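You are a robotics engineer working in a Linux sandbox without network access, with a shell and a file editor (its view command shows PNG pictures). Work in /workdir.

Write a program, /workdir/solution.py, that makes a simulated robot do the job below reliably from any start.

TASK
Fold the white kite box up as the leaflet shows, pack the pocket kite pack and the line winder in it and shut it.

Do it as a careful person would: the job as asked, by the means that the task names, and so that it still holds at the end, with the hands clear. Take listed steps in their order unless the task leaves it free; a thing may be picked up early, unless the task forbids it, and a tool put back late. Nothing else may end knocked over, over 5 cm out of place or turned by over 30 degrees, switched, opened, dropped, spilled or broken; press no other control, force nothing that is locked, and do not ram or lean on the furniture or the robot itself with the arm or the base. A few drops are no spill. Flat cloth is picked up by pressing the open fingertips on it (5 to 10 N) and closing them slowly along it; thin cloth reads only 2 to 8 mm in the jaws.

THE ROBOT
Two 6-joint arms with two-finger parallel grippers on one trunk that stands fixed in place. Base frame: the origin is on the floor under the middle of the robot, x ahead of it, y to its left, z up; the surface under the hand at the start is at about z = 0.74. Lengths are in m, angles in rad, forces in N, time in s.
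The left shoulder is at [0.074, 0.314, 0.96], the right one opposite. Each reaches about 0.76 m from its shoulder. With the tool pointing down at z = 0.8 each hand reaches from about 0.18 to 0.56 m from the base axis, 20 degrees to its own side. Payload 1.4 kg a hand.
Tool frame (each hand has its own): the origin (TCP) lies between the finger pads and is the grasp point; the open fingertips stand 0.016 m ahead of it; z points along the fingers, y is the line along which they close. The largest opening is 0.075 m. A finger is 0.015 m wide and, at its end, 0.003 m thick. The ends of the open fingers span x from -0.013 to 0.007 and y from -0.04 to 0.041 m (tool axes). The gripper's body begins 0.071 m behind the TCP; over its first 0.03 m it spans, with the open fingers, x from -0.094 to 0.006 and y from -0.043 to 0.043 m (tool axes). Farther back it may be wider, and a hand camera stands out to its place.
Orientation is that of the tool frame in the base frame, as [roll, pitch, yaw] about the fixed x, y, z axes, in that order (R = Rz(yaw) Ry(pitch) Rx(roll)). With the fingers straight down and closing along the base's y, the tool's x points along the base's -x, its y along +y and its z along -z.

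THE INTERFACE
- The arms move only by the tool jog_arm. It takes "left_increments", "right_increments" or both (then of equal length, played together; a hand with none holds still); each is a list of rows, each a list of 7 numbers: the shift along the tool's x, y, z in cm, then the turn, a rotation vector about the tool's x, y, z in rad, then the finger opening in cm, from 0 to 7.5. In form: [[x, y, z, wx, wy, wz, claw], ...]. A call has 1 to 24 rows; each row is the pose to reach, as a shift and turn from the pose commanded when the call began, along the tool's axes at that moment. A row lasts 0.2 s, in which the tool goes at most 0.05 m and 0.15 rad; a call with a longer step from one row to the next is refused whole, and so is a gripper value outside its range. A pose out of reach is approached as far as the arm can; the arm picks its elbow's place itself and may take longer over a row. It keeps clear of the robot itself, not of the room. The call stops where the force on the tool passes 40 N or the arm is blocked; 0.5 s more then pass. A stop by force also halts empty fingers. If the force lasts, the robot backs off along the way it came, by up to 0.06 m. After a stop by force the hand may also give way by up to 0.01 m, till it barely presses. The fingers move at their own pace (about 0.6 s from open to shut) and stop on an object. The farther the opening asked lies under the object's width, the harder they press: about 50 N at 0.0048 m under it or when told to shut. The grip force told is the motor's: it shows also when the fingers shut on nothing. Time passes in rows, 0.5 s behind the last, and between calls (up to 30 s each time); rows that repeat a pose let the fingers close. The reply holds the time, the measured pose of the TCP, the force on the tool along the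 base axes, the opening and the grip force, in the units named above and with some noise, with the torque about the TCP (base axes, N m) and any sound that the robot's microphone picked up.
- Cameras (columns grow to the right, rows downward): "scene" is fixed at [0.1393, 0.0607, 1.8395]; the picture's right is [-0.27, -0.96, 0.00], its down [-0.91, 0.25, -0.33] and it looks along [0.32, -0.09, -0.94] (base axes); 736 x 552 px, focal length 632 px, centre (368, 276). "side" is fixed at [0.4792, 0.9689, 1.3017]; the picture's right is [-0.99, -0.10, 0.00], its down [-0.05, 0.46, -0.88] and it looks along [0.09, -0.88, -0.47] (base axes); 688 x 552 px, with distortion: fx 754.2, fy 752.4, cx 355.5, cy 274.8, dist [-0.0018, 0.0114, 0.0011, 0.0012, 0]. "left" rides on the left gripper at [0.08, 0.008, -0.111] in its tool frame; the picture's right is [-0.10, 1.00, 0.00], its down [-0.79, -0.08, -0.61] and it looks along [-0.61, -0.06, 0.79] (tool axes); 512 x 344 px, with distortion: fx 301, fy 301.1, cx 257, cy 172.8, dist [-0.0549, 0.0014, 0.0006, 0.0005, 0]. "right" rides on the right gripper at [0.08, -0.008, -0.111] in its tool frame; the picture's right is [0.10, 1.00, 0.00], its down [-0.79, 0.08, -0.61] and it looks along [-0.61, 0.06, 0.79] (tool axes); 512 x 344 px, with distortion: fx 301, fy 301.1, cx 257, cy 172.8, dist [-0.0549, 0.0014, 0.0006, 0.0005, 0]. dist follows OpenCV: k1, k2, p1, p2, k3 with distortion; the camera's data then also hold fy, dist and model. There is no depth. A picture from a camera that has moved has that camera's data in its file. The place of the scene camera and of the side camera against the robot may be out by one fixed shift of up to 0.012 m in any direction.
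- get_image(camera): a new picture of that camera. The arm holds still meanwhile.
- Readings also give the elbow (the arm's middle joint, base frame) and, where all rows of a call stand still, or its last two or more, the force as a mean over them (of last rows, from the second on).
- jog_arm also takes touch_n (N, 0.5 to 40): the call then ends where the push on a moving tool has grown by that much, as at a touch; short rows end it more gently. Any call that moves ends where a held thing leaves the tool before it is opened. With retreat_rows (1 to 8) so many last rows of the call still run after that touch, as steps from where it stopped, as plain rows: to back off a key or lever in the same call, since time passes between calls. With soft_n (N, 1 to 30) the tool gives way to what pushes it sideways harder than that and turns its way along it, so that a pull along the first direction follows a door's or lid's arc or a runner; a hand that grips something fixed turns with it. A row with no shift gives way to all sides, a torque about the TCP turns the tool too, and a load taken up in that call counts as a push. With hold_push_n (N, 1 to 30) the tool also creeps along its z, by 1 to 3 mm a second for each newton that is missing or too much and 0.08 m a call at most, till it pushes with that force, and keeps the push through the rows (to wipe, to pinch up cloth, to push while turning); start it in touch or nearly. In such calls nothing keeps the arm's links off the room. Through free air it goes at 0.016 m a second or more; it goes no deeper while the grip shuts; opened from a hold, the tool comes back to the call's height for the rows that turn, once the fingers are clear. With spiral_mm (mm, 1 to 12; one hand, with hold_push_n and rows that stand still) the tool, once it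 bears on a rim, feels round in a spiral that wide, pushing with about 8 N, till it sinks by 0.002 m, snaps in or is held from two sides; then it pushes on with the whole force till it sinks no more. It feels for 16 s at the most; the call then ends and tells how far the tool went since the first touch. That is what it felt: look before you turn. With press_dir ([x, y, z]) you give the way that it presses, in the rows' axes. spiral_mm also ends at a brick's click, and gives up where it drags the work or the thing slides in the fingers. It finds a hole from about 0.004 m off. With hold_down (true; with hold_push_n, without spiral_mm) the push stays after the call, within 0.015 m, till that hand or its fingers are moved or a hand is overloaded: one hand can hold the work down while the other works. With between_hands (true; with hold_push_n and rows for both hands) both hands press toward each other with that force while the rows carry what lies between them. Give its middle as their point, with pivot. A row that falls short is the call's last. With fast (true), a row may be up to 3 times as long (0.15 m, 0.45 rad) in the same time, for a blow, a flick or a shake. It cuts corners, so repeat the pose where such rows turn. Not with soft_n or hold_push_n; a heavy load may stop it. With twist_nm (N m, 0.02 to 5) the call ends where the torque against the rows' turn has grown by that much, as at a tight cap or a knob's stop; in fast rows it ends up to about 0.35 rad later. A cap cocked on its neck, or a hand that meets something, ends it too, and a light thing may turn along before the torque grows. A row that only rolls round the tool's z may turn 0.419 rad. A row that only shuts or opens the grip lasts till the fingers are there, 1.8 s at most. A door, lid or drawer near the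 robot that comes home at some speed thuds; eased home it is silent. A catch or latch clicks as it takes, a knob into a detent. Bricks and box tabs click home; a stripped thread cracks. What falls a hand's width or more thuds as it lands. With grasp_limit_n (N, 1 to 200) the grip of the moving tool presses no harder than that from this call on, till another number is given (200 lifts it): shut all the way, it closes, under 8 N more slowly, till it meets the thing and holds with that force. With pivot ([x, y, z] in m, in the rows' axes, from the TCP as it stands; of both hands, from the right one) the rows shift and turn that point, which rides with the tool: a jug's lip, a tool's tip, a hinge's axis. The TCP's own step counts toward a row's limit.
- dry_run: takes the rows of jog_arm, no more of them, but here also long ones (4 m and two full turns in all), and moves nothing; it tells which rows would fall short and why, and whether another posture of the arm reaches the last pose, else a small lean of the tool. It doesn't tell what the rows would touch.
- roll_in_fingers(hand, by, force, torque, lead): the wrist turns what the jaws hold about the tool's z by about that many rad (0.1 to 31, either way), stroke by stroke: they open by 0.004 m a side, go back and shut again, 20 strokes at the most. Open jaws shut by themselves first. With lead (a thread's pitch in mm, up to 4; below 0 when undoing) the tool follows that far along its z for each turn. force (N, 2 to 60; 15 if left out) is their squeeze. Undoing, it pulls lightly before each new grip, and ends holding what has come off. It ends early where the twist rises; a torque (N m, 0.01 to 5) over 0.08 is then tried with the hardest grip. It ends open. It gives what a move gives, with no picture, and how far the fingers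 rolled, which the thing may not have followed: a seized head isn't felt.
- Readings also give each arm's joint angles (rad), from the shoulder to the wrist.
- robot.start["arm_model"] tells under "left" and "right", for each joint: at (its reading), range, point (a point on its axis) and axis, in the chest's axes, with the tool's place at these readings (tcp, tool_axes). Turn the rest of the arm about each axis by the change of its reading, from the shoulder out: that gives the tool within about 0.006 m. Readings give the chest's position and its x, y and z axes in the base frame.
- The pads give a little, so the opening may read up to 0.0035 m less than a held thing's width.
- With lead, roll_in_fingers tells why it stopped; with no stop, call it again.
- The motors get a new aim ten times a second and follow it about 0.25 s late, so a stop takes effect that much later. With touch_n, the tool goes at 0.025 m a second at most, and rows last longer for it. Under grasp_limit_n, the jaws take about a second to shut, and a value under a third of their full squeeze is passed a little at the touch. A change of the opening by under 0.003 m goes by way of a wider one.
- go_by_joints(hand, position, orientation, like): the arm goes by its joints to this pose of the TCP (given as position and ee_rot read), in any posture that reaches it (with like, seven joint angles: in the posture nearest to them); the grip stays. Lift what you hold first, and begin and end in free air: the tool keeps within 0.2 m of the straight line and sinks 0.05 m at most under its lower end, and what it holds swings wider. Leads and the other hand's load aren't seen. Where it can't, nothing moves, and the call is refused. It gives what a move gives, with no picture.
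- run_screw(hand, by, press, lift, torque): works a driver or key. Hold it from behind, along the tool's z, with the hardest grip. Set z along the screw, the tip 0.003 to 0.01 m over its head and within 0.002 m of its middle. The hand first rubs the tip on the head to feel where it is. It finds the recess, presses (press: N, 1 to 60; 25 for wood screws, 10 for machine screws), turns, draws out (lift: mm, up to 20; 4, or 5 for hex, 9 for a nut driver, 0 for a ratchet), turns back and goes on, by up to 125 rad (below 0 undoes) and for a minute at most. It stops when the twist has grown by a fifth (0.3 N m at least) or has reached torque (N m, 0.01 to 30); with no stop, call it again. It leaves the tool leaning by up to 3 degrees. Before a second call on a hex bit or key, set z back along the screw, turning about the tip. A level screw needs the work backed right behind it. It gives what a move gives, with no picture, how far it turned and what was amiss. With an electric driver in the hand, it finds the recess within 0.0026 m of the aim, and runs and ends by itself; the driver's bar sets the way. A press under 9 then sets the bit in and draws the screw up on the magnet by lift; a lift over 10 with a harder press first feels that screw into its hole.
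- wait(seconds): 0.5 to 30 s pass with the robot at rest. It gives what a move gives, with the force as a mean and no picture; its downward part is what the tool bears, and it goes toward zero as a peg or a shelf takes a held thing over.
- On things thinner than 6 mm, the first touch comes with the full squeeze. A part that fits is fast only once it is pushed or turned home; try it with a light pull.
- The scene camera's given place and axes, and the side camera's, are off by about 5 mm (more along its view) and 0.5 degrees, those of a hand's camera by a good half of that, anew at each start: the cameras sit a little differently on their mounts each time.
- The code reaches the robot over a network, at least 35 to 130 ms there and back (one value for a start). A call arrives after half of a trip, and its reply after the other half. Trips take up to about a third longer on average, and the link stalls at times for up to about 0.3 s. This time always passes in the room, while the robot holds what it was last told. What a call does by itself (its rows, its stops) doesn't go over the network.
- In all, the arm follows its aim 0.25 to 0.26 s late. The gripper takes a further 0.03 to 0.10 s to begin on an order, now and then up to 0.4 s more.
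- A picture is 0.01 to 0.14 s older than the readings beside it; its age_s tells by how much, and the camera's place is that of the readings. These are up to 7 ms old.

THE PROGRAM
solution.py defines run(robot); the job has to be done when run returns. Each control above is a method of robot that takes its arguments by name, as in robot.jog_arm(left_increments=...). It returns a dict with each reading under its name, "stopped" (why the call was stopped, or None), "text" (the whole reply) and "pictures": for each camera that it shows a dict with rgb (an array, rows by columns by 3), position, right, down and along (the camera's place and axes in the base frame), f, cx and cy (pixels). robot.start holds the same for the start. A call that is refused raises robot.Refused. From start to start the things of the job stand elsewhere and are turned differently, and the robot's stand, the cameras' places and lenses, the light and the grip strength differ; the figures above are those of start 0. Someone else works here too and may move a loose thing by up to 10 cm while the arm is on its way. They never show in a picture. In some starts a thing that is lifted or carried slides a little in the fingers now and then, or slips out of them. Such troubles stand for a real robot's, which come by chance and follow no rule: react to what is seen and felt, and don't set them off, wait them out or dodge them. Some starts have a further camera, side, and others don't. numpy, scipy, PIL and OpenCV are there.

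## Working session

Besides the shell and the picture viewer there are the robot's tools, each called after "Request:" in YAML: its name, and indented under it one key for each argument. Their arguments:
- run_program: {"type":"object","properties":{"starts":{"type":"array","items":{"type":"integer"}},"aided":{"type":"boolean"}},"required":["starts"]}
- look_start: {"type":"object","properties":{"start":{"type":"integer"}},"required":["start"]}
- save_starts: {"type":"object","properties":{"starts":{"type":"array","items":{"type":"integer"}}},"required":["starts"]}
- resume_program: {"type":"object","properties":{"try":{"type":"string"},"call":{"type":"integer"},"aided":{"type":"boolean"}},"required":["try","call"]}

Start 0 reads:
time_s: 0.0
left_position: [0.2889, 0.5637, 0.9537]
left_ee_rot: [3.13, 0.002, -3.138]
left_force: [0.7, 0.0, -0.4]
left_ft_torque: [-0.01, -0.03, 0.01]
left_width: 0.075
left_finger_force: 0.0
left_joint angles: [-0.766, 0.41, 0.0, 1.433, 1.288, 1.578, -0.761]
left_elbow: [0.15, 0.3871, 1.2019]
right_position: [0.3579, -0.4768, 0.9548]
right_ee_rot: [-3.128, 0.005, -3.141]
right_force: [-0.3, 0.0, 0.1]
right_ft_torque: [-0.03, 0.01, -0.01]
right_width: 0.075
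right_finger_force: 0.1
right_joint angles: [-0.473, 0.429, 0.0, 1.401, 1.3, 1.581, -0.473]
right_elbow: [0.1761, -0.3592, 1.2]
chest position: [0.0001, -0.0, 0.9599]
chest axes: [[1.0, -0.0002, 0.0], [0.0002, 1.0, 0.0], [0.0, 0.0, 1.0]]
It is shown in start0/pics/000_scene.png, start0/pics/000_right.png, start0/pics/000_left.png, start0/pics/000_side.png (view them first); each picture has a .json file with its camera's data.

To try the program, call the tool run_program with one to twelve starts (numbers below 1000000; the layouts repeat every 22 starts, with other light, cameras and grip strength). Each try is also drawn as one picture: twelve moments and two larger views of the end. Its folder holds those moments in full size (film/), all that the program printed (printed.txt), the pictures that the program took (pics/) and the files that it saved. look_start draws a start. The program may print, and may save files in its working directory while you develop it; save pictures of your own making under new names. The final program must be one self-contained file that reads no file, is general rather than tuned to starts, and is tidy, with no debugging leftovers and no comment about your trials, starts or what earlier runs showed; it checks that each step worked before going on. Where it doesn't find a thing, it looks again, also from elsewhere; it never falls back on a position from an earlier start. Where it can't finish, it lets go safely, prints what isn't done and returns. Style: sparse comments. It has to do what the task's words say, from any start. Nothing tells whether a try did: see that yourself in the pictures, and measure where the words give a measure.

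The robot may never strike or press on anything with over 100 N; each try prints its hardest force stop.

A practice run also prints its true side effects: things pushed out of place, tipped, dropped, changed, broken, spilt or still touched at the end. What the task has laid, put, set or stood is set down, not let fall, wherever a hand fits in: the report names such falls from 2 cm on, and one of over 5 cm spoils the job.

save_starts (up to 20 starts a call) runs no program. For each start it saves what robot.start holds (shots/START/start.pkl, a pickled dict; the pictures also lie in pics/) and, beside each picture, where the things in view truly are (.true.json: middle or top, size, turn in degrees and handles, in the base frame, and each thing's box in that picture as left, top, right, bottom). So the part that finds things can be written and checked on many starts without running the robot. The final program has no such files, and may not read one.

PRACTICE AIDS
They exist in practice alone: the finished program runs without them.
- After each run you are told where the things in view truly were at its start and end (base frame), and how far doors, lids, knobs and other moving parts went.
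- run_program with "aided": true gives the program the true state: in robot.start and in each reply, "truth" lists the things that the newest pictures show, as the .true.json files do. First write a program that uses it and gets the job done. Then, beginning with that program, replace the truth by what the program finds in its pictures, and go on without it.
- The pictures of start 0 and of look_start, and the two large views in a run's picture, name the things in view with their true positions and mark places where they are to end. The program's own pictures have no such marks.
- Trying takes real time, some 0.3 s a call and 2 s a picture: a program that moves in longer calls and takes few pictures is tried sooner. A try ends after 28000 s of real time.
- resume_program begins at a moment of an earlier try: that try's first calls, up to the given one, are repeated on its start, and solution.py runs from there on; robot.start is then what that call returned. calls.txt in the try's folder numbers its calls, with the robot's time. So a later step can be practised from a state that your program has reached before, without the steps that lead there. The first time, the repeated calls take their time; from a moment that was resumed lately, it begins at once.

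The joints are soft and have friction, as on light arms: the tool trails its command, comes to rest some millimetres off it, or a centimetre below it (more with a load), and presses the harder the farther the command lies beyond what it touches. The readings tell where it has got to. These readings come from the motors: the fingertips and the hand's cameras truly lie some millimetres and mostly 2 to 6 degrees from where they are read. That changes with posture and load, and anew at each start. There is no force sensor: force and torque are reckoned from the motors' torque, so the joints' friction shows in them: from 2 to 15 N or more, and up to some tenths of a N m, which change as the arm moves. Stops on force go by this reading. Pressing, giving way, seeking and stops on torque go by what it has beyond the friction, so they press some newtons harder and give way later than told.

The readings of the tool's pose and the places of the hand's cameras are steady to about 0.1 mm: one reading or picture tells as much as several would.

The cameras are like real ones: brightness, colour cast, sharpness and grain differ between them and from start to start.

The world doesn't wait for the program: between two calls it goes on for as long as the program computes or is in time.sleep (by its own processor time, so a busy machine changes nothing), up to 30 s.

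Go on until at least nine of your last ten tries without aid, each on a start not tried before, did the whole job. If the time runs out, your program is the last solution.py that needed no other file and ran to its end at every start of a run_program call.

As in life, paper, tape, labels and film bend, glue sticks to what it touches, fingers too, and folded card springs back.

```bash
cd /workdir; ls -laR . | head -50; cat start0/pics/*.json; nproc; free -g; python3 -c "import cv2, scipy, numpy; print(cv2.__version__, scipy.__version__, numpy.__version__)"; pip list 2>/dev/null
```

```text
.:
total 16
drwxr-xr-x  4 agent agent 4096 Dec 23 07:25 .
drwxr-xr-x 22 root  root  4096 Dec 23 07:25 ..
drwxr-xr-x  2 agent agent 4096 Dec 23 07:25 pics
drwxr-xr-x  3 agent agent 4096 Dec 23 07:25 start0

./pics:
total 8
drwxr-xr-x 2 agent agent 4096 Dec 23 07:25 .
drwxr-xr-x 4 agent agent 4096 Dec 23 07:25 ..

./start0:
total 12
drwxr-xr-x 3 agent agent 4096 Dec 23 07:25 .
drwxr-xr-x 4 agent agent 4096 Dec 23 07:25 ..
drwxr-xr-x 2 agent agent 4096 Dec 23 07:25 pics

./start0/pics:
total 1488
drwxr-xr-x 2 agent agent   4096 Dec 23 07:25 .
drwxr-xr-x 3 agent agent   4096 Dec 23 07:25 ..
-rw-r--r-- 1 agent agent    277 Jan  1  1970 000_left.json
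-rw-r--r-- 1 agent agent 253173 Jan  1  1970 000_left.png
-rw-r--r-- 1 agent agent    276 Jan  1  1970 000_right.json
-rw-r--r-- 1 agent agent 185320 Jan  1  1970 000_right.png
-rw-r--r-- 1 agent agent    198 Jan  1  1970 000_scene.json
-rw-r--r-- 1 agent agent 575417 Jan  1  1970 000_scene.png
-rw-r--r-- 1 agent agent    277 Jan  1  1970 000_side.json
-rw-r--r-- 1 agent agent 478291 Jan  1  1970 000_side.png
{"position": [0.2085, 0.5695, 1.0661], "right": [0.0932, 0.9956, 0.0125], "down": [0.7861, -0.0813, 0.6128], "along": [0.6111, -0.0473, -0.7902], "f": 301.0, "cx": 257.0, "cy": 172.8, "fy": 301.1, "dist": [-0.0549, 0.0014, 0.0006, 0.0005, 0], "model": "radial", "age_s": 0.097}{"position": [0.2763, -0.4821, 1.0651], "right": [-0.0968, 0.9952, -0.0143], "down": [0.7836, 0.085, 0.6154], "along": [0.6137, 0.0485, -0.788], "f": 301.0, "cx": 257.0, "cy": 172.8, "fy": 301.1, "dist": [-0.0549, 0.0014, 0.0006, 0.0005, 0], "model": "radial", "age_s": 0.092}{"position": [0.1393, 0.0607, 1.8395], "right": [-0.2671, -0.9637, 0.0], "down": [-0.9083, 0.2518, -0.334], "along": [0.3219, -0.0892, -0.9426], "f": 631.6, "cx": 368.0, "cy": 276.0, "age_s": 0.118}{"position": [0.4792, 0.9689, 1.3017], "right": [-0.9948, -0.1019, 0.0], "down": [-0.0476, 0.4642, -0.8845], "along": [0.0901, -0.8799, -0.4666], "f": 754.2, "cx": 355.5, "cy": 274.8, "fy": 752.4, "dist": [-0.0018, 0.0114, 0.0011, 0.0012, 0], "model": "radial", "age_s": 0.111}2
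               total        used        free      shared  buff/cache   available
Mem:               3           0           3           0           0           3
Swap:              0           0           0
4.12.0 1.16.1 2.3.5
```

View /workdir/start0/pics/000_scene.png

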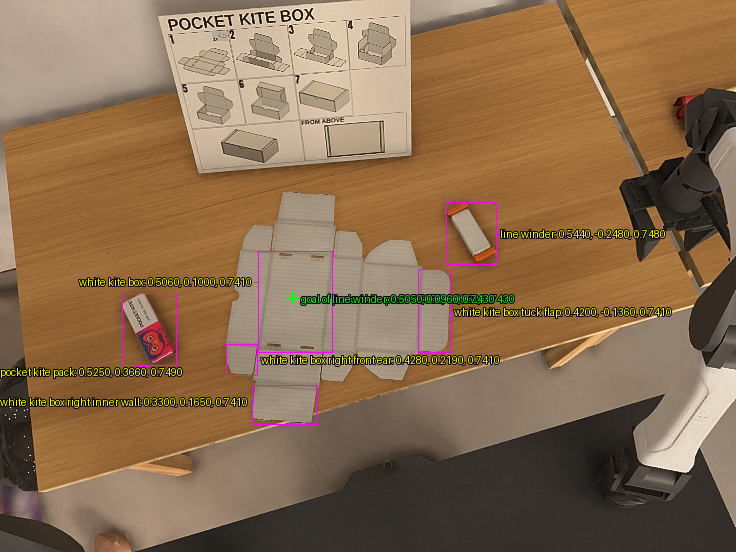

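View /workdir/start0/pics/000_side.png

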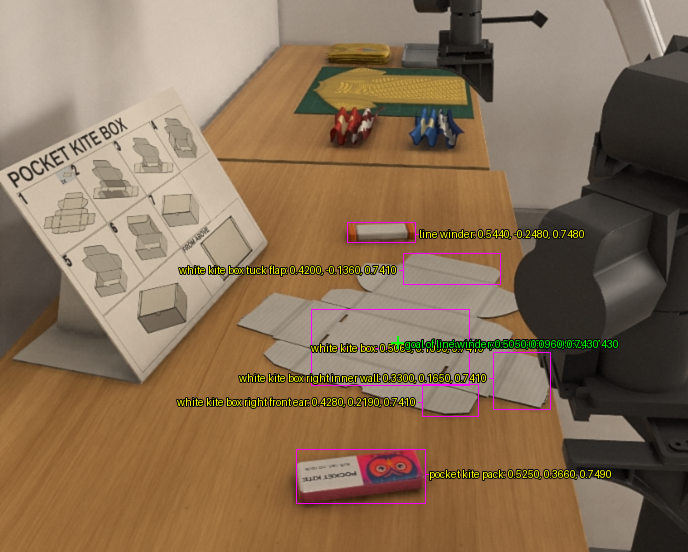

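View /workdir/start0/pics/000_left.png

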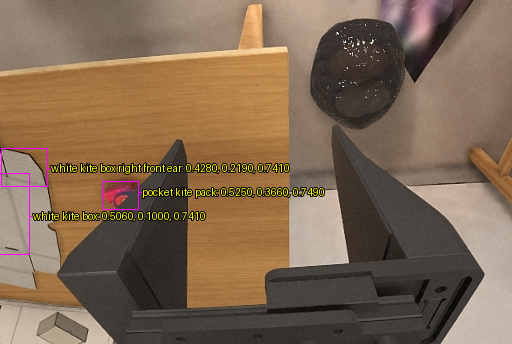

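View /workdir/start0/pics/000_right.png

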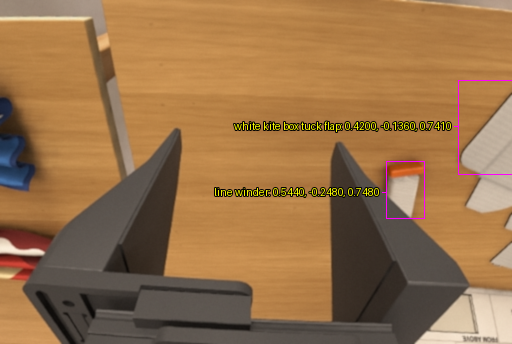

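Request:
save_starts:
  starts: [0,1,2,3,4,5,6,7,8,9,10,11,12,13,14,15,16,17,18,19]

```text
shots/0: start.pkl, pics/000_scene.true.json, pics/000_right.true.json, pics/000_left.true.json, pics/000_side.true.json
shots/1: start.pkl, pics/000_scene.true.json, pics/000_right.true.json, pics/000_left.true.json, pics/000_side.true.json
shots/2: start.pkl, pics/000_scene.true.json, pics/000_right.true.json, pics/000_left.true.json, pics/000_side.true.json
shots/3: start.pkl, pics/000_scene.true.json, pics/000_right.true.json, pics/000_left.true.json, pics/000_side.true.json
shots/4: start.pkl, pics/000_scene.true.json, pics/000_right.true.json, pics/000_left.true.json, pics/000_side.true.json
shots/5: start.pkl, pics/000_scene.true.json, pics/000_right.true.json, pics/000_left.true.json, pics/000_side.true.json
shots/6: start.pkl, pics/000_scene.true.json, pics/000_right.true.json, pics/000_left.true.json, pics/000_side.true.json
shots/7: start.pkl, pics/000_scene.true.json, pics/000_right.true.json, pics/000_left.true.json, pics/000_side.true.json
shots/8: start.pkl, pics/000_scene.true.json, pics/000_right.true.json, pics/000_left.true.json, pics/000_side.true.json
shots/9: start.pkl, pics/000_scene.true.json, pics/000_right.true.json, pics/000_left.true.json, pics/000_side.true.json
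shots/10: start.pkl, pics/000_scene.true.json, pics/000_right.true.json, pics/000_left.true.json, pics/000_side.true.json
shots/11: start.pkl, pics/000_scene.true.json, pics/000_right.true.json, pics/000_left.true.json, pics/000_side.true.json
shots/12: start.pkl, pics/000_scene.true.json, pics/000_right.true.json, pics/000_left.true.json, pics/000_side.true.json
shots/13: start.pkl, pics/000_scene.true.json, pics/000_right.true.json, pics/000_left.true.json, pics/000_side.true.json
shots/14: start.pkl, pics/000_scene.true.json, pics/000_right.true.json, pics/000_left.true.json, pics/000_side.true.json
shots/15: start.pkl, pics/000_scene.true.json, pics/000_right.true.json, pics/000_left.true.json, pics/000_side.true.json
shots/16: start.pkl, pics/000_scene.true.json, pics/000_right.true.json, pics/000_left.true.json, pics/000_side.true.json
shots/17: start.pkl, pics/000_scene.true.json, pics/000_right.true.json, pics/000_left.true.json, pics/000_side.true.json
shots/18: start.pkl, pics/000_scene.true.json, pics/000_right.true.json, pics/000_left.true.json, pics/000_side.true.json
shots/19: start.pkl, pics/000_scene.true.json, pics/000_right.true.json, pics/000_left.true.json, pics/000_side.true.json
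```

Request:
save_starts:
  starts: [20,21]

```text
shots/20: start.pkl, pics/000_scene.true.json, pics/000_right.true.json, pics/000_left.true.json, pics/000_side.true.json
shots/21: start.pkl, pics/000_scene.true.json, pics/000_right.true.json, pics/000_left.true.json, pics/000_side.true.json
```

```bash
cd /workdir; ls shots/0 shots/0/pics; cat shots/0/pics/000_scene.true.json; python3 -c "
import pickle
d=pickle.load(open('shots/0/start.pkl','rb'))
for k,v in d.items():
    if k=='pictures':
        for c,p in v.items(): print(c,{a:(b if a!='rgb' else b.shape) for a,b in p.items()})
    else: print(k,':',v)
"
```

```text
shots/0:
pics
start.pkl

shots/0/pics:
000_left.json
000_left.png
000_left.true.json
000_right.json
000_right.png
000_right.true.json
000_scene.json
000_scene.png
000_scene.true.json
000_side.json
000_side.png
000_side.true.json
{"time_s": 0.0, "things": [{"name": "white kite box", "centre": [0.506, 0.1, 0.741], "size": [0.186, 0.113, 0.003], "yaw": 160.0, "tilt": 0, "foot_top_z": [0.74, 0.743], "box": [258, 251, 332, 352]}, {"name": "pocket kite pack", "centre": [0.525, 0.366, 0.749], "size": [0.13, 0.046, 0.019], "yaw": 16.0, "tilt": 0, "foot_top_z": [0.74, 0.759], "box": [122, 293, 176, 365]}, {"name": "white kite box inside", "top": [0.505, 0.096, 0.743], "size": [0.142, 0.086], "yaw": 160.0}, {"name": "line winder", "centre": [0.544, -0.248, 0.748], "size": [0.116, 0.044, 0.017], "yaw": 11.0, "tilt": 0, "foot_top_z": [0.74, 0.757], "box": [446, 202, 496, 264]}, {"name": "white kite box tuck flap", "centre": [0.42, -0.136, 0.741], "handles": [[0.414, -0.153, 0.741]], "moves": "turns", "axis": [-0.94, 0.35, 0.0], "pivot": [0.429, -0.112, 0.741], "now": -0.0, "shut_open": [90.0, 0.0], "box": [418, 269, 450, 352]}, {"name": "white kite box right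 front ear", "centre": [0.428, 0.219, 0.741], "handles": [[0.408, 0.222, 0.741]], "moves": "turns", "axis": [0.35, 0.94, 0.0], "pivot": [0.452, 0.212, 0.741], "now": -0.0, "shut_open": [90.0, 0.0], "box": [226, 344, 257, 375]}, {"name": "white kite box right inner wall", "centre": [0.33, 0.165, 0.741], "handles": [[0.31, 0.172, 0.741]], "moves": "turns", "axis": [0.35, 0.94, 0.0], "pivot": [0.357, 0.155, 0.741], "now": 0.0, "shut_open": [90.0, 0.0], "box": [252, 385, 317, 424]}]}stopped : None
text : time_s: 0.0
left_position: [0.2889, 0.5637, 0.9537]
left_ee_rot: [3.13, 0.002, -3.138]
left_force: [0.7, 0.0, -0.4]
left_ft_torque: [-0.01, -0.03, 0.01]
left_width: 0.075
left_finger_force: 0.0
left_joint angles: [-0.766, 0.41, 0.0, 1.433, 1.288, 1.578, -0.761]
left_elbow: [0.15, 0.3871, 1.2019]
right_position: [0.3579, -0.4768, 0.9548]
right_ee_rot: [-3.128, 0.005, -3.141]
right_force: [-0.3, 0.0, 0.1]
right_ft_torque: [-0.03, 0.01, -0.01]
right_width: 0.075
right_finger_force: 0.1
right_joint angles: [-0.473, 0.429, 0.0, 1.401, 1.3, 1.581, -0.473]
right_elbow: [0.1761, -0.3592, 1.2]
chest position: [0.0001, -0.0, 0.9599]
chest axes: [[1.0, -0.0002, 0.0], [0.0002, 1.0, 0.0], [0.0, 0.0, 1.0]]
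time_s : 0.0
left_position : [0.2889, 0.5637, 0.9537]
left_ee_rot : [3.13, 0.002, -3.138]
left_force : [0.7, 0.0, -0.4]
left_ft_torque : [-0.01, -0.03, 0.01]
left_width : 0.075
left_finger_force : 0.0
left_joint angles : [-0.766, 0.41, 0.0, 1.433, 1.288, 1.578, -0.761]
left_elbow : [0.15, 0.3871, 1.2019]
right_position : [0.3579, -0.4768, 0.9548]
right_ee_rot : [-3.128, 0.005, -3.141]
right_force : [-0.3, 0.0, 0.1]
right_ft_torque : [-0.03, 0.01, -0.01]
right_width : 0.075
right_finger_force : 0.1
right_joint angles : [-0.473, 0.429, 0.0, 1.401, 1.3, 1.581, -0.473]
right_elbow : [0.1761, -0.3592, 1.2]
chest position : [0.0001, -0.0, 0.9599]
chest axes : [[1.0, -0.0002, 0.0], [0.0002, 1.0, 0.0], [0.0, 0.0, 1.0]]
scene {'position': array([0.1393, 0.0607, 1.8395]), 'right': array([-0.2671, -0.9637,  0.    ]), 'down': array([-0.9083,  0.2518, -0.334 ]), 'along': array([ 0.3219, -0.0892, -0.9426]), 'f': 631.6, 'cx': 368.0, 'cy': 276.0, 'age_s': 0.118, 'rgb': (552, 736, 3)}
right {'position': array([ 0.2763, -0.4821,  1.0651]), 'right': array([-0.0968,  0.9952, -0.0143]), 'down': array([0.7836, 0.085 , 0.6154]), 'along': array([ 0.6137,  0.0485, -0.788 ]), 'f': 301.0, 'cx': 257.0, 'cy': 172.8, 'fy': 301.1, 'dist': array([-0.0549,  0.0014,  0.0006,  0.0005,  0.    ]), 'model': 'radial', 'age_s': 0.092, 'rgb': (344, 512, 3)}
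left {'position': array([0.2085, 0.5695, 1.0661]), 'right': array([0.0932, 0.9956, 0.0125]), 'down': array([ 0.7861, -0.0813,  0.6128]), 'along': array([ 0.6111, -0.0473, -0.7902]), 'f': 301.0, 'cx': 257.0, 'cy': 172.8, 'fy': 301.1, 'dist': array([-0.0549,  0.0014,  0.0006,  0.0005,  0.    ]), 'model': 'radial', 'age_s': 0.097, 'rgb': (344, 512, 3)}
side {'position': array([0.4792, 0.9689, 1.3017]), 'right': array([-0.9948, -0.1019,  0.    ]), 'down': array([-0.0476,  0.4642, -0.8845]), 'along': array([ 0.0901, -0.8799, -0.4666]), 'f': 754.2, 'cx': 355.5, 'cy': 274.8, 'fy': 752.4, 'dist': array([-0.0018,  0.0114,  0.0011,  0.0012,  0.    ]), 'model': 'radial', 'age_s': 0.111, 'rgb': (552, 688, 3)}
arm_model : {'left': {'at': [-0.76585, 0.4098, 0.0, 1.43309, 1.28858, 1.57813, -0.76149], 'range': [[-2.58309, 3.01942], [-1.53589, 2.05949], [0.0, 0.0], [0.03491, 3.05433], [-1.53589, 1.53589], [0.03491, 3.10669], [-2.05949, 2.05949]], 'point': [[0.06, 0.3, -0.0409], [0.0744, 0.3138, 0.0], [0.0744, 0.3138, 0.0], [0.1503, 0.3868, 0.2421], [0.332, 0.5615, 0.2341], [0.361, 0.5894, 0.1605], [0.3326, 0.5625, 0.1248]], 'axis': [[0.0, 0.0, -1.0], [-0.6931, 0.7208, 0.0], [0.0, 0.0, 0.0], [-0.6931, 0.7208, 0.0], [-0.6931, 0.7208, 0.0], [0.7208, 0.6931, 0.01], [-0.0022, -0.0122, 0.9999]], 'slides': [False, False, False, False, False, False, False], 'tcp': [0.2889, 0.5639, -0.0063], 'tool_axes': [[-1.0, -0.0044, -0.0023], [-0.0044, 0.9999, 0.0122], [0.0022, 0.0122, -0.9999]]}, 'right': {'at': [-0.47229, 0.42918, 0.0, 1.40115, 1.29992, 1.58057, -0.47211], 'range': [[-2.58309, 3.01942], [-1.53589, 2.05949], [0.0, 0.0], [0.03491, 3.05433], [-1.53589, 1.53589], [0.03491, 3.10669], [-2.05949, 2.05949]], 'point': [[0.06, -0.3, -0.0409], [0.0778, -0.3091, 0.0], [0.0778, -0.3091, 0.0], [0.1756,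 -0.359, 0.2401], [0.4002, -0.4737, 0.2352], [0.4362, -0.4921, 0.1616], [0.4012, -0.4746, 0.1259]], 'axis': [[0.0, 0.0, 1.0], [0.4549, 0.8906, 0.0], [0.0, 0.0, 0.0], [0.4549, 0.8906, 0.0], [0.4549, 0.8906, 0.0], [-0.8905, 0.4548, -0.0114], [0.0057, -0.014, -0.9999]], 'slides': [False, False, False, False, False, False, False], 'tcp': [0.3579, -0.4765, -0.0053], 'tool_axes': [[-1.0, 0.0001, -0.0057], [0.0001, 0.9999, -0.014], [0.0057, -0.014, -0.9999]]}}
```

```bash
cd /workdir; mkdir -p v; python3 -c "
import pickle,cv2,numpy as np
ims=[]
for s in range(22):
    d=pickle.load(open(f'shots/{s}/start.pkl','rb'))
    im=d['pictures']['scene']['rgb'][:,:,::-1].copy()
    print(s,im.shape,list(d['pictures']),d['pictures']['scene']['position'],d['pictures']['scene']['f'])
    im=cv2.resize(im,(640,480))
    cv2.putText(im,str(s),(10,30),0,1,(0,0,255),2)
    ims.append(im)
while len(ims)<24: ims.append(np.zeros_like(ims[0]))
for k in range(4):
    a=ims[k*6:k*6+6]
    cv2.imwrite(f'v/m{k}.png',np.vstack([np.hstack(a[:3]),np.hstack(a[3:])]))
"
```

```text
0 (552, 736, 3) ['scene', 'right', 'left', 'side'] [0.1393 0.0607 1.8395] 631.6
1 (552, 736, 3) ['scene', 'right', 'left', 'side'] [0.5553 0.0453 1.8539] 537.9
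2 (552, 736, 3) ['scene', 'right', 'left', 'side'] [0.215  0.0467 1.7852] 738.6
3 (552, 736, 3) ['scene', 'right', 'left', 'side'] [ 0.1929 -0.29    2.1704] 758.3
4 (552, 736, 3) ['scene', 'right', 'left', 'side'] [ 0.1399 -0.1383  1.814 ] 562.0
5 (552, 736, 3) ['scene', 'right', 'left', 'side'] [0.1024 0.0558 1.7747] 684.9
6 (552, 736, 3) ['scene', 'right', 'left', 'side'] [-0.0129  0.0712  2.1138] 758.3
7 (552, 736, 3) ['scene', 'right', 'left', 'side'] [0.2692 0.2339 1.8141] 602.2
8 (552, 736, 3) ['scene', 'right', 'left', 'side'] [ 0.241  -0.2837  1.8327] 460.5
9 (552, 736, 3) ['scene', 'right', 'left', 'side'] [0.2759 0.0267 1.8247] 632.7
10 (552, 736, 3) ['scene', 'right', 'left', 'side'] [ 0.1659 -0.0969  1.792 ] 619.9
11 (552, 736, 3) ['scene', 'right', 'left', 'side'] [0.0995 0.0407 1.8139] 563.1
12 (552, 736, 3) ['scene', 'right', 'left', 'side'] [0.2356 0.1452 1.8299] 578.1
13 (552, 736, 3) ['scene', 'right', 'left', 'side'] [ 0.3442 -0.1998  1.806 ] 596.6
14 (552, 736, 3) ['scene', 'right', 'left', 'side'] [ 0.7105 -0.0554  1.8025] 617.2
15 (552, 736, 3) ['scene', 'right', 'left', 'side'] [0.0963 0.3221 2.1109] 638.2
16 (552, 736, 3) ['scene', 'right', 'left', 'side'] [0.2802 0.0236 1.8543] 633.9
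17 (552, 736, 3) ['scene', 'right', 'left', 'side'] [0.7594 0.0412 1.7218] 589.3
18 (552, 736, 3) ['scene', 'right', 'left', 'side'] [0.224  0.0026 1.8401] 582.9
19 (552, 736, 3) ['scene', 'right', 'left', 'side'] [0.2405 0.0775 1.8366] 562.7
20 (552, 736, 3) ['scene', 'right', 'left', 'side'] [ 0.2885 -0.0871  1.8379] 642.6
21 (552, 736, 3) ['scene', 'right', 'left', 'side'] [0.2442 0.0364 1.868 ] 547.2
```

View /workdir/v/m0.png

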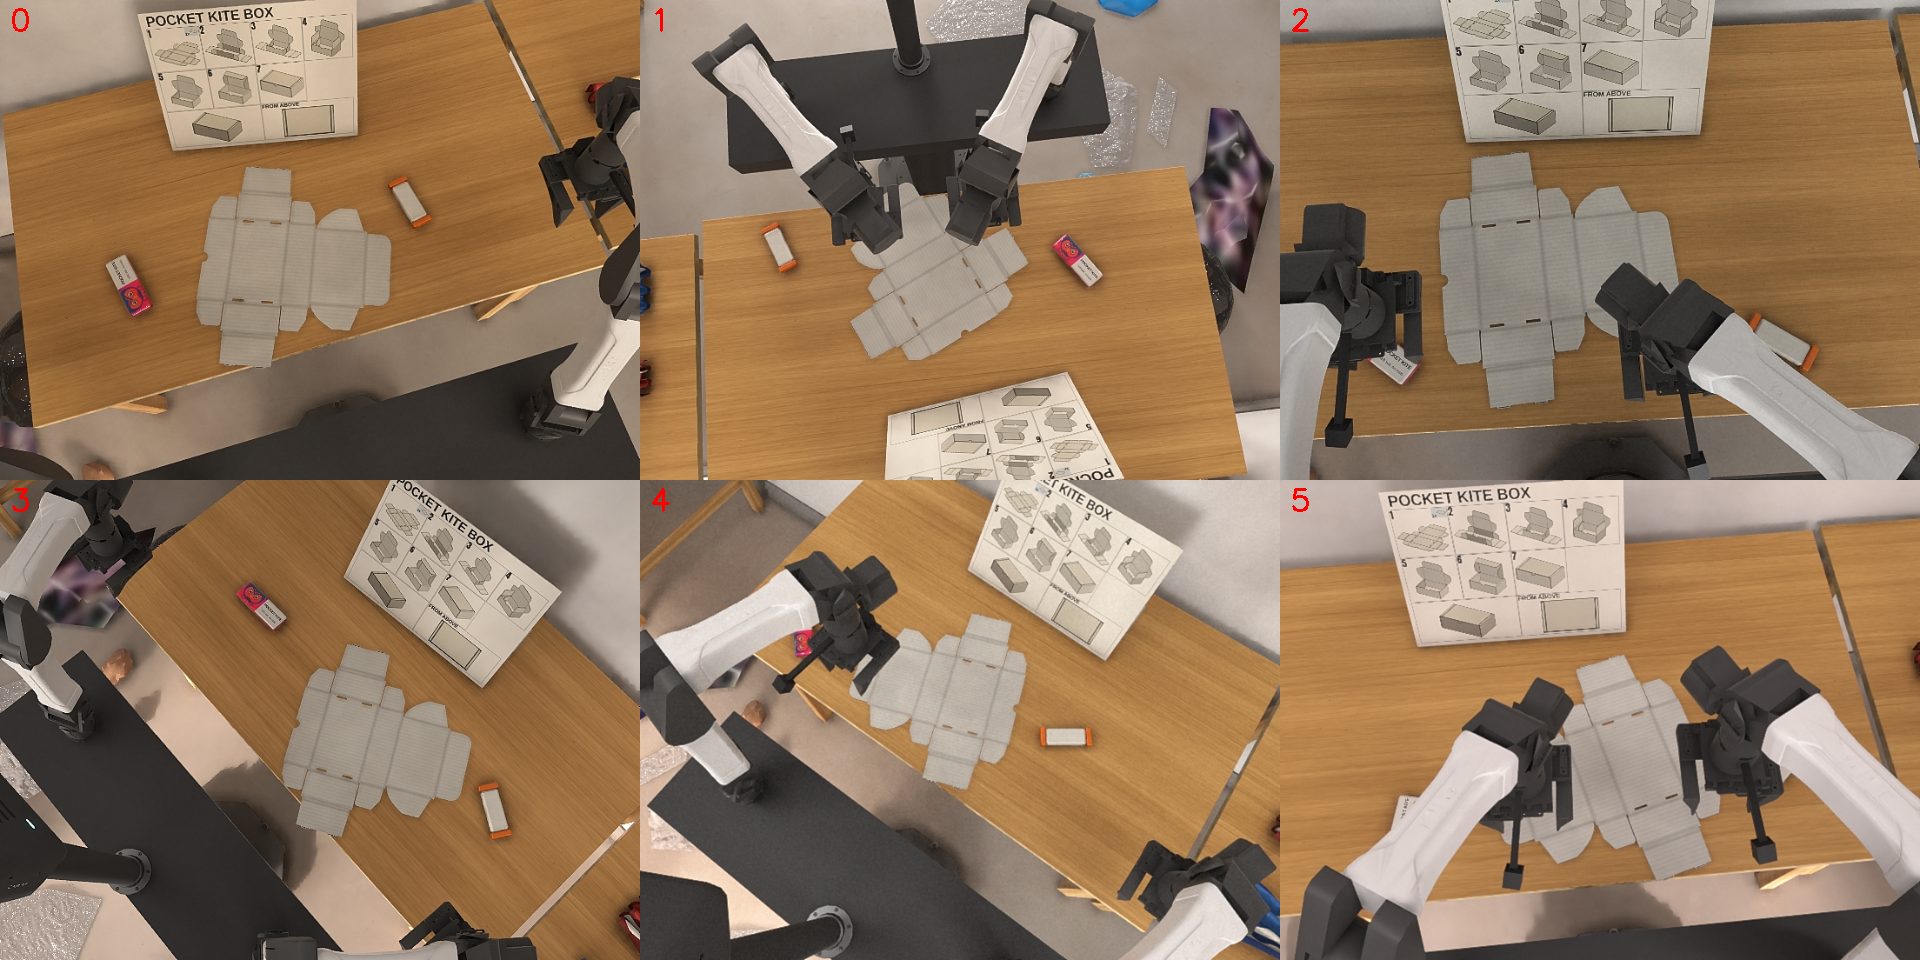

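View /workdir/v/m1.png

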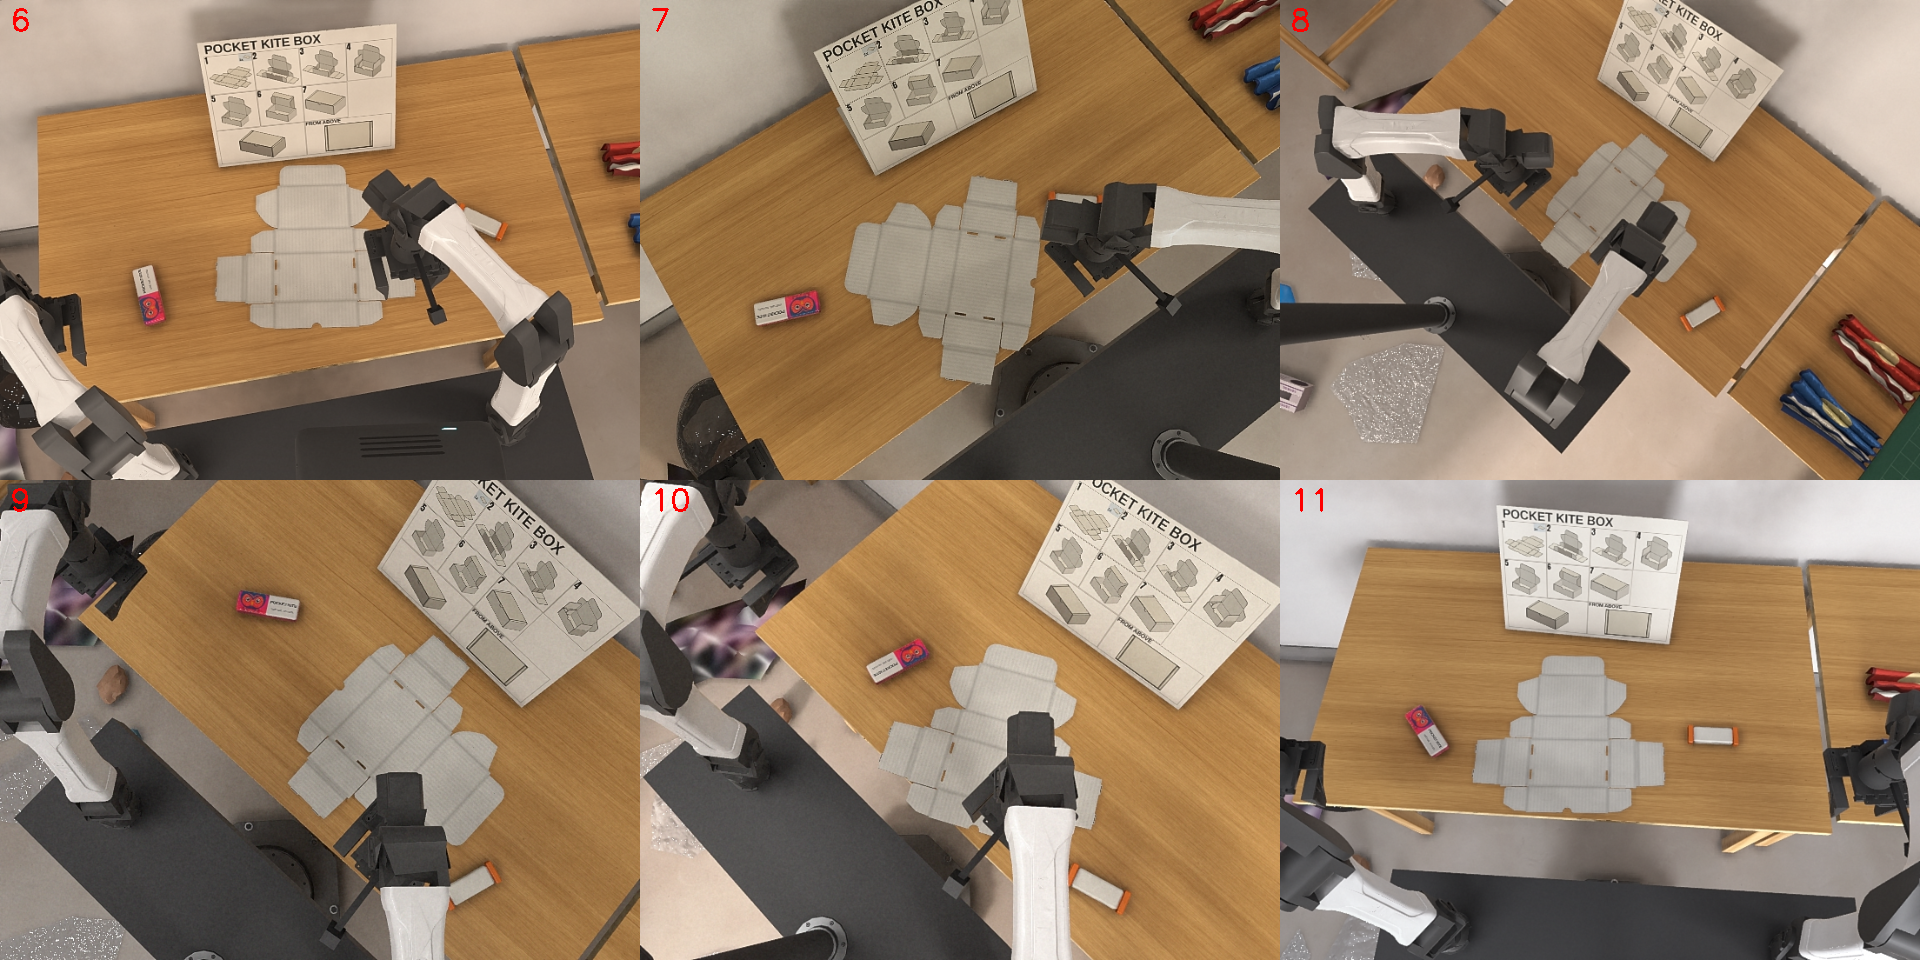

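View /workdir/v/m2.png

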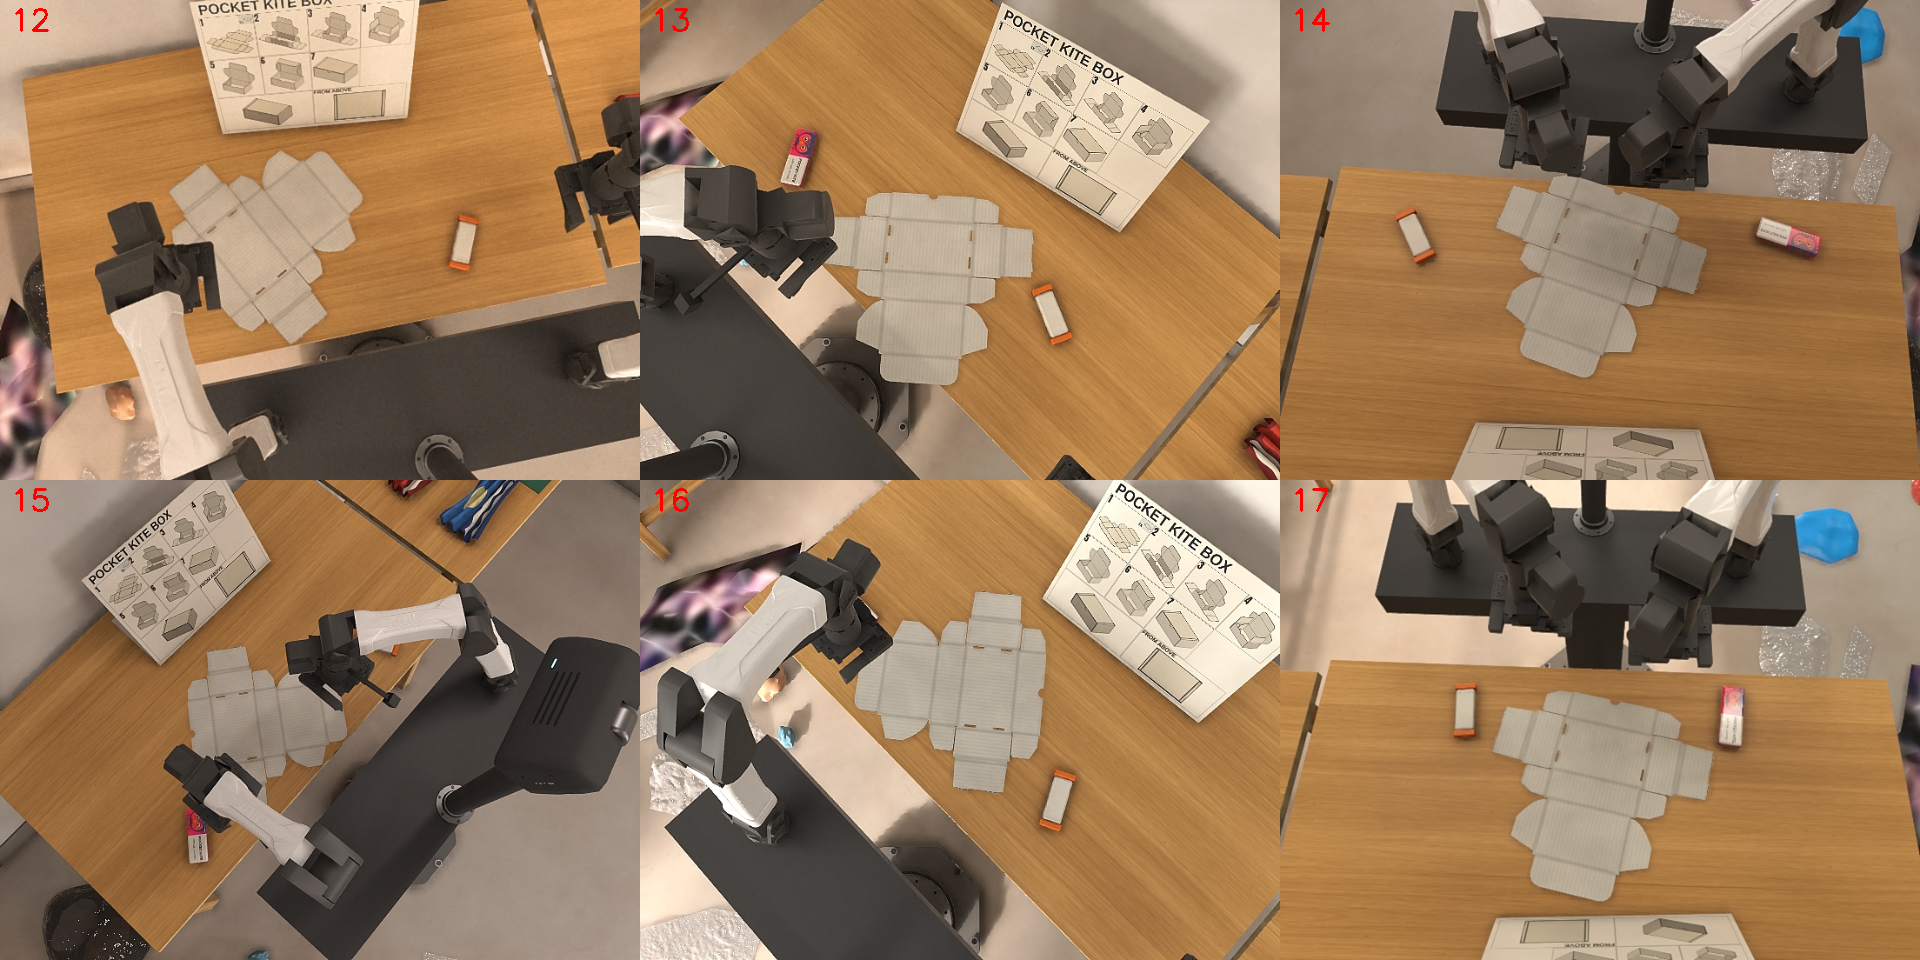

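View /workdir/v/m3.png

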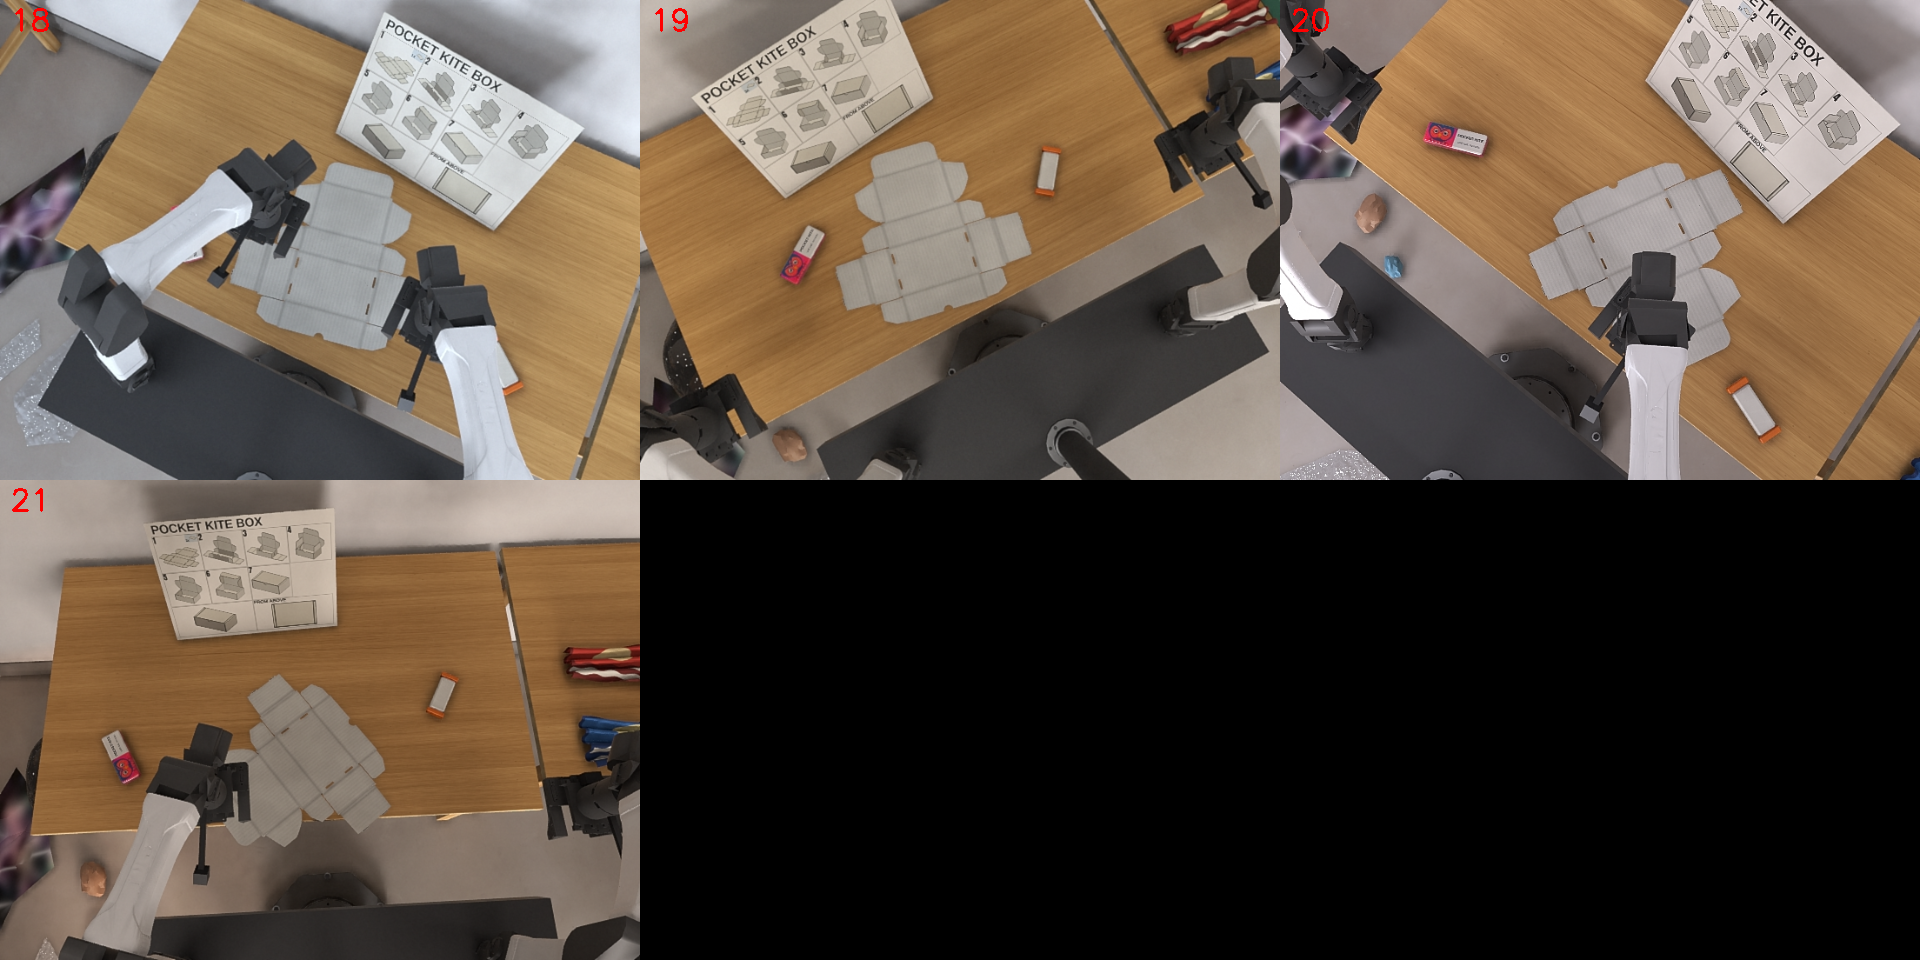

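```bash
cd /workdir; python3 -c "
import json
for s in range(22):
    d=json.load(open(f'shots/{s}/pics/000_scene.true.json'))
    print('--',s)
    for t in d['things']:
        if 'size' in t and 'inside' not in t['name']: print('  ',t['name'],t['centre'],t['size'],t['yaw'],t['foot_top_z'][0])
        elif 'inside' in t['name']: print('   inside',t['size'])
"
```

```text
-- 0
   white kite box [0.506, 0.1, 0.741] [0.186, 0.113, 0.003] 160.0 0.74
   pocket kite pack [0.525, 0.366, 0.749] [0.13, 0.046, 0.019] 16.0 0.74
   inside [0.142, 0.086]
   line winder [0.544, -0.248, 0.748] [0.116, 0.044, 0.017] 11.0 0.74
-- 1
   white kite box [0.491, 0.003, 0.741] [0.186, 0.113, 0.003] 115.0 0.74
   pocket kite pack [0.455, 0.335, 0.749] [0.13, 0.046, 0.019] 33.0 0.74
   inside [0.142, 0.086]
   line winder [0.341, -0.37, 0.748] [0.116, 0.044, 0.017] -158.0 0.74
-- 2
   white kite box [0.501, 0.173, 0.741] [0.186, 0.113, 0.003] -176.0 0.74
   pocket kite pack [0.381, 0.382, 0.749] [0.13, 0.046, 0.019] -129.0 0.74
   inside [0.142, 0.086]
   line winder [0.36, -0.264, 0.748] [0.116, 0.044, 0.017] -124.0 0.74
-- 3
   white kite box [0.471, -0.064, 0.741] [0.186, 0.113, 0.003] -148.0 0.74
   pocket kite pack [0.539, 0.297, 0.749] [0.13, 0.046, 0.019] -88.0 0.74
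   inside [0.142, 0.086]
   line winder [0.6, -0.403, 0.748] [0.116, 0.044, 0.017] -120.0 0.74
-- 4
   white kite box [0.513, 0.078, 0.741] [0.186, 0.113, 0.003] 20.0 0.74
   pocket kite pack [0.412, 0.502, 0.749] [0.13, 0.046, 0.019] 44.0 0.74
   inside [0.142, 0.086]
   line winder [0.557, -0.159, 0.748] [0.116, 0.044, 0.017] 125.0 0.74
-- 5
   white kite box [0.469, -0.062, 0.741] [0.186, 0.113, 0.003] 14.0 0.74
   pocket kite pack [0.368, 0.363, 0.749] [0.13, 0.046, 0.019] -12.0 0.74
   inside [0.142, 0.086]
   line winder [0.439, -0.333, 0.748] [0.116, 0.044, 0.017] -47.0 0.74
-- 6
   white kite box [0.448, -0.01, 0.741] [0.186, 0.113, 0.003] -98.0 0.74
   pocket kite pack [0.464, 0.352, 0.749] [0.13, 0.046, 0.019] 8.0 0.74
   inside [0.142, 0.086]
   line winder [0.512, -0.401, 0.748] [0.116, 0.044, 0.017] -127.0 0.74
-- 7
   white kite box [0.418, 0.08, 0.741] [0.186, 0.113, 0.003] -43.0 0.74
   pocket kite pack [0.583, 0.446, 0.749] [0.13, 0.046, 0.019] 68.0 0.74
   inside [0.142, 0.086]
   line winder [0.431, -0.178, 0.748] [0.116, 0.044, 0.017] -129.0 0.74
-- 8
   white kite box [0.46, -0.092, 0.741] [0.186, 0.113, 0.003] -180.0 0.74
   pocket kite pack [0.373, 0.3, 0.749] [0.13, 0.046, 0.019] 114.0 0.74
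   inside [0.142, 0.086]
   line winder [0.396, -0.495, 0.748] [0.116, 0.044, 0.017] -19.0 0.74
-- 9
   white kite box [0.503, 0.064, 0.741] [0.186, 0.113, 0.003] 177.0 0.74
   pocket kite pack [0.536, 0.404, 0.749] [0.13, 0.046, 0.019] -58.0 0.74
   inside [0.142, 0.086]
   line winder [0.378, -0.269, 0.748] [0.116, 0.044, 0.017] -20.0 0.74
-- 10
   white kite box [0.371, 0.007, 0.741] [0.186, 0.113, 0.003] -63.0 0.74
   pocket kite pack [0.413, 0.308, 0.749] [0.13, 0.046, 0.019] 164.0 0.74
   inside [0.142, 0.086]
   line winder [0.348, -0.284, 0.748] [0.116, 0.044, 0.017] 105.0 0.74
-- 11
   white kite box [0.427, 0.127, 0.741] [0.186, 0.113, 0.003] -88.0 0.74
   pocket kite pack [0.482, 0.465, 0.749] [0.13, 0.046, 0.019] -140.0 0.74
   inside [0.142, 0.086]
   line winder [0.51, -0.203, 0.748] [0.116, 0.044, 0.017] 90.0 0.74
-- 12
   white kite box [0.419, 0.295, 0.741] [0.186, 0.113, 0.003] -152.0 0.74
   pocket kite pack [0.415, 0.524, 0.749] [0.13, 0.046, 0.019] 44.0 0.74
   inside [0.142, 0.086]
   line winder [0.345, -0.173, 0.748] [0.116, 0.044, 0.017] 155.0 0.74
-- 13
   white kite box [0.485, 0.025, 0.741] [0.186, 0.113, 0.003] 130.0 0.74
   pocket kite pack [0.427, 0.367, 0.749] [0.13, 0.046, 0.019] -148.0 0.74
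   inside [0.142, 0.086]
   line winder [0.558, -0.254, 0.748] [0.116, 0.044, 0.017] 64.0 0.74
-- 14
   white kite box [0.373, -0.082, 0.741] [0.186, 0.113, 0.003] -105.0 0.74
   pocket kite pack [0.343, 0.305, 0.749] [0.13, 0.046, 0.019] -106.0 0.74
   inside [0.142, 0.086]
   line winder [0.399, -0.467, 0.748] [0.116, 0.044, 0.017] 33.0 0.74
-- 15
   white kite box [0.482, 0.181, 0.741] [0.186, 0.113, 0.003] 140.0 0.74
   pocket kite pack [0.366, 0.438, 0.749] [0.13, 0.046, 0.019] 138.0 0.74
   inside [0.142, 0.086]
   line winder [0.357, -0.232, 0.748] [0.116, 0.044, 0.017] 23.0 0.74
-- 16
   white kite box [0.547, 0.225, 0.741] [0.186, 0.113, 0.003] 39.0 0.74
   pocket kite pack [0.468, 0.566, 0.749] [0.13, 0.046, 0.019] -91.0 0.74
   inside [0.142, 0.086]
   line winder [0.476, -0.037, 0.748] [0.116, 0.044, 0.017] 26.0 0.74
-- 17
   white kite box [0.438, 0.038, 0.741] [0.186, 0.113, 0.003] -101.0 0.74
   pocket kite pack [0.354, 0.299, 0.749] [0.13, 0.046, 0.019] -7.0 0.74
   inside [0.142, 0.086]
   line winder [0.361, -0.249, 0.748] [0.116, 0.044, 0.017] 6.0 0.74
-- 18
   white kite box [0.372, 0.039, 0.741] [0.186, 0.113, 0.003] -79.0 0.74
   pocket kite pack [0.34, 0.377, 0.749] [0.13, 0.046, 0.019] -138.0 0.74
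   inside [0.142, 0.086]
   line winder [0.373, -0.349, 0.748] [0.116, 0.044, 0.017] 50.0 0.74
-- 19
   white kite box [0.4, 0.071, 0.741] [0.186, 0.113, 0.003] -100.0 0.74
   pocket kite pack [0.545, 0.327, 0.749] [0.13, 0.046, 0.019] -54.0 0.74
   inside [0.142, 0.086]
   line winder [0.465, -0.258, 0.748] [0.116, 0.044, 0.017] -38.0 0.74
-- 20
   white kite box [0.532, 0.029, 0.741] [0.186, 0.113, 0.003] 152.0 0.74
   pocket kite pack [0.459, 0.449, 0.749] [0.13, 0.046, 0.019] -67.0 0.74
   inside [0.142, 0.086]
   line winder [0.393, -0.35, 0.748] [0.116, 0.044, 0.017] -110.0 0.74
-- 21
   white kite box [0.518, 0.019, 0.741] [0.186, 0.113, 0.003] 36.0 0.74
   pocket kite pack [0.522, 0.489, 0.749] [0.13, 0.046, 0.019] 27.0 0.74
   inside [0.142, 0.086]
   line winder [0.644, -0.304, 0.748] [0.116, 0.044, 0.017] 152.0 0.74
```

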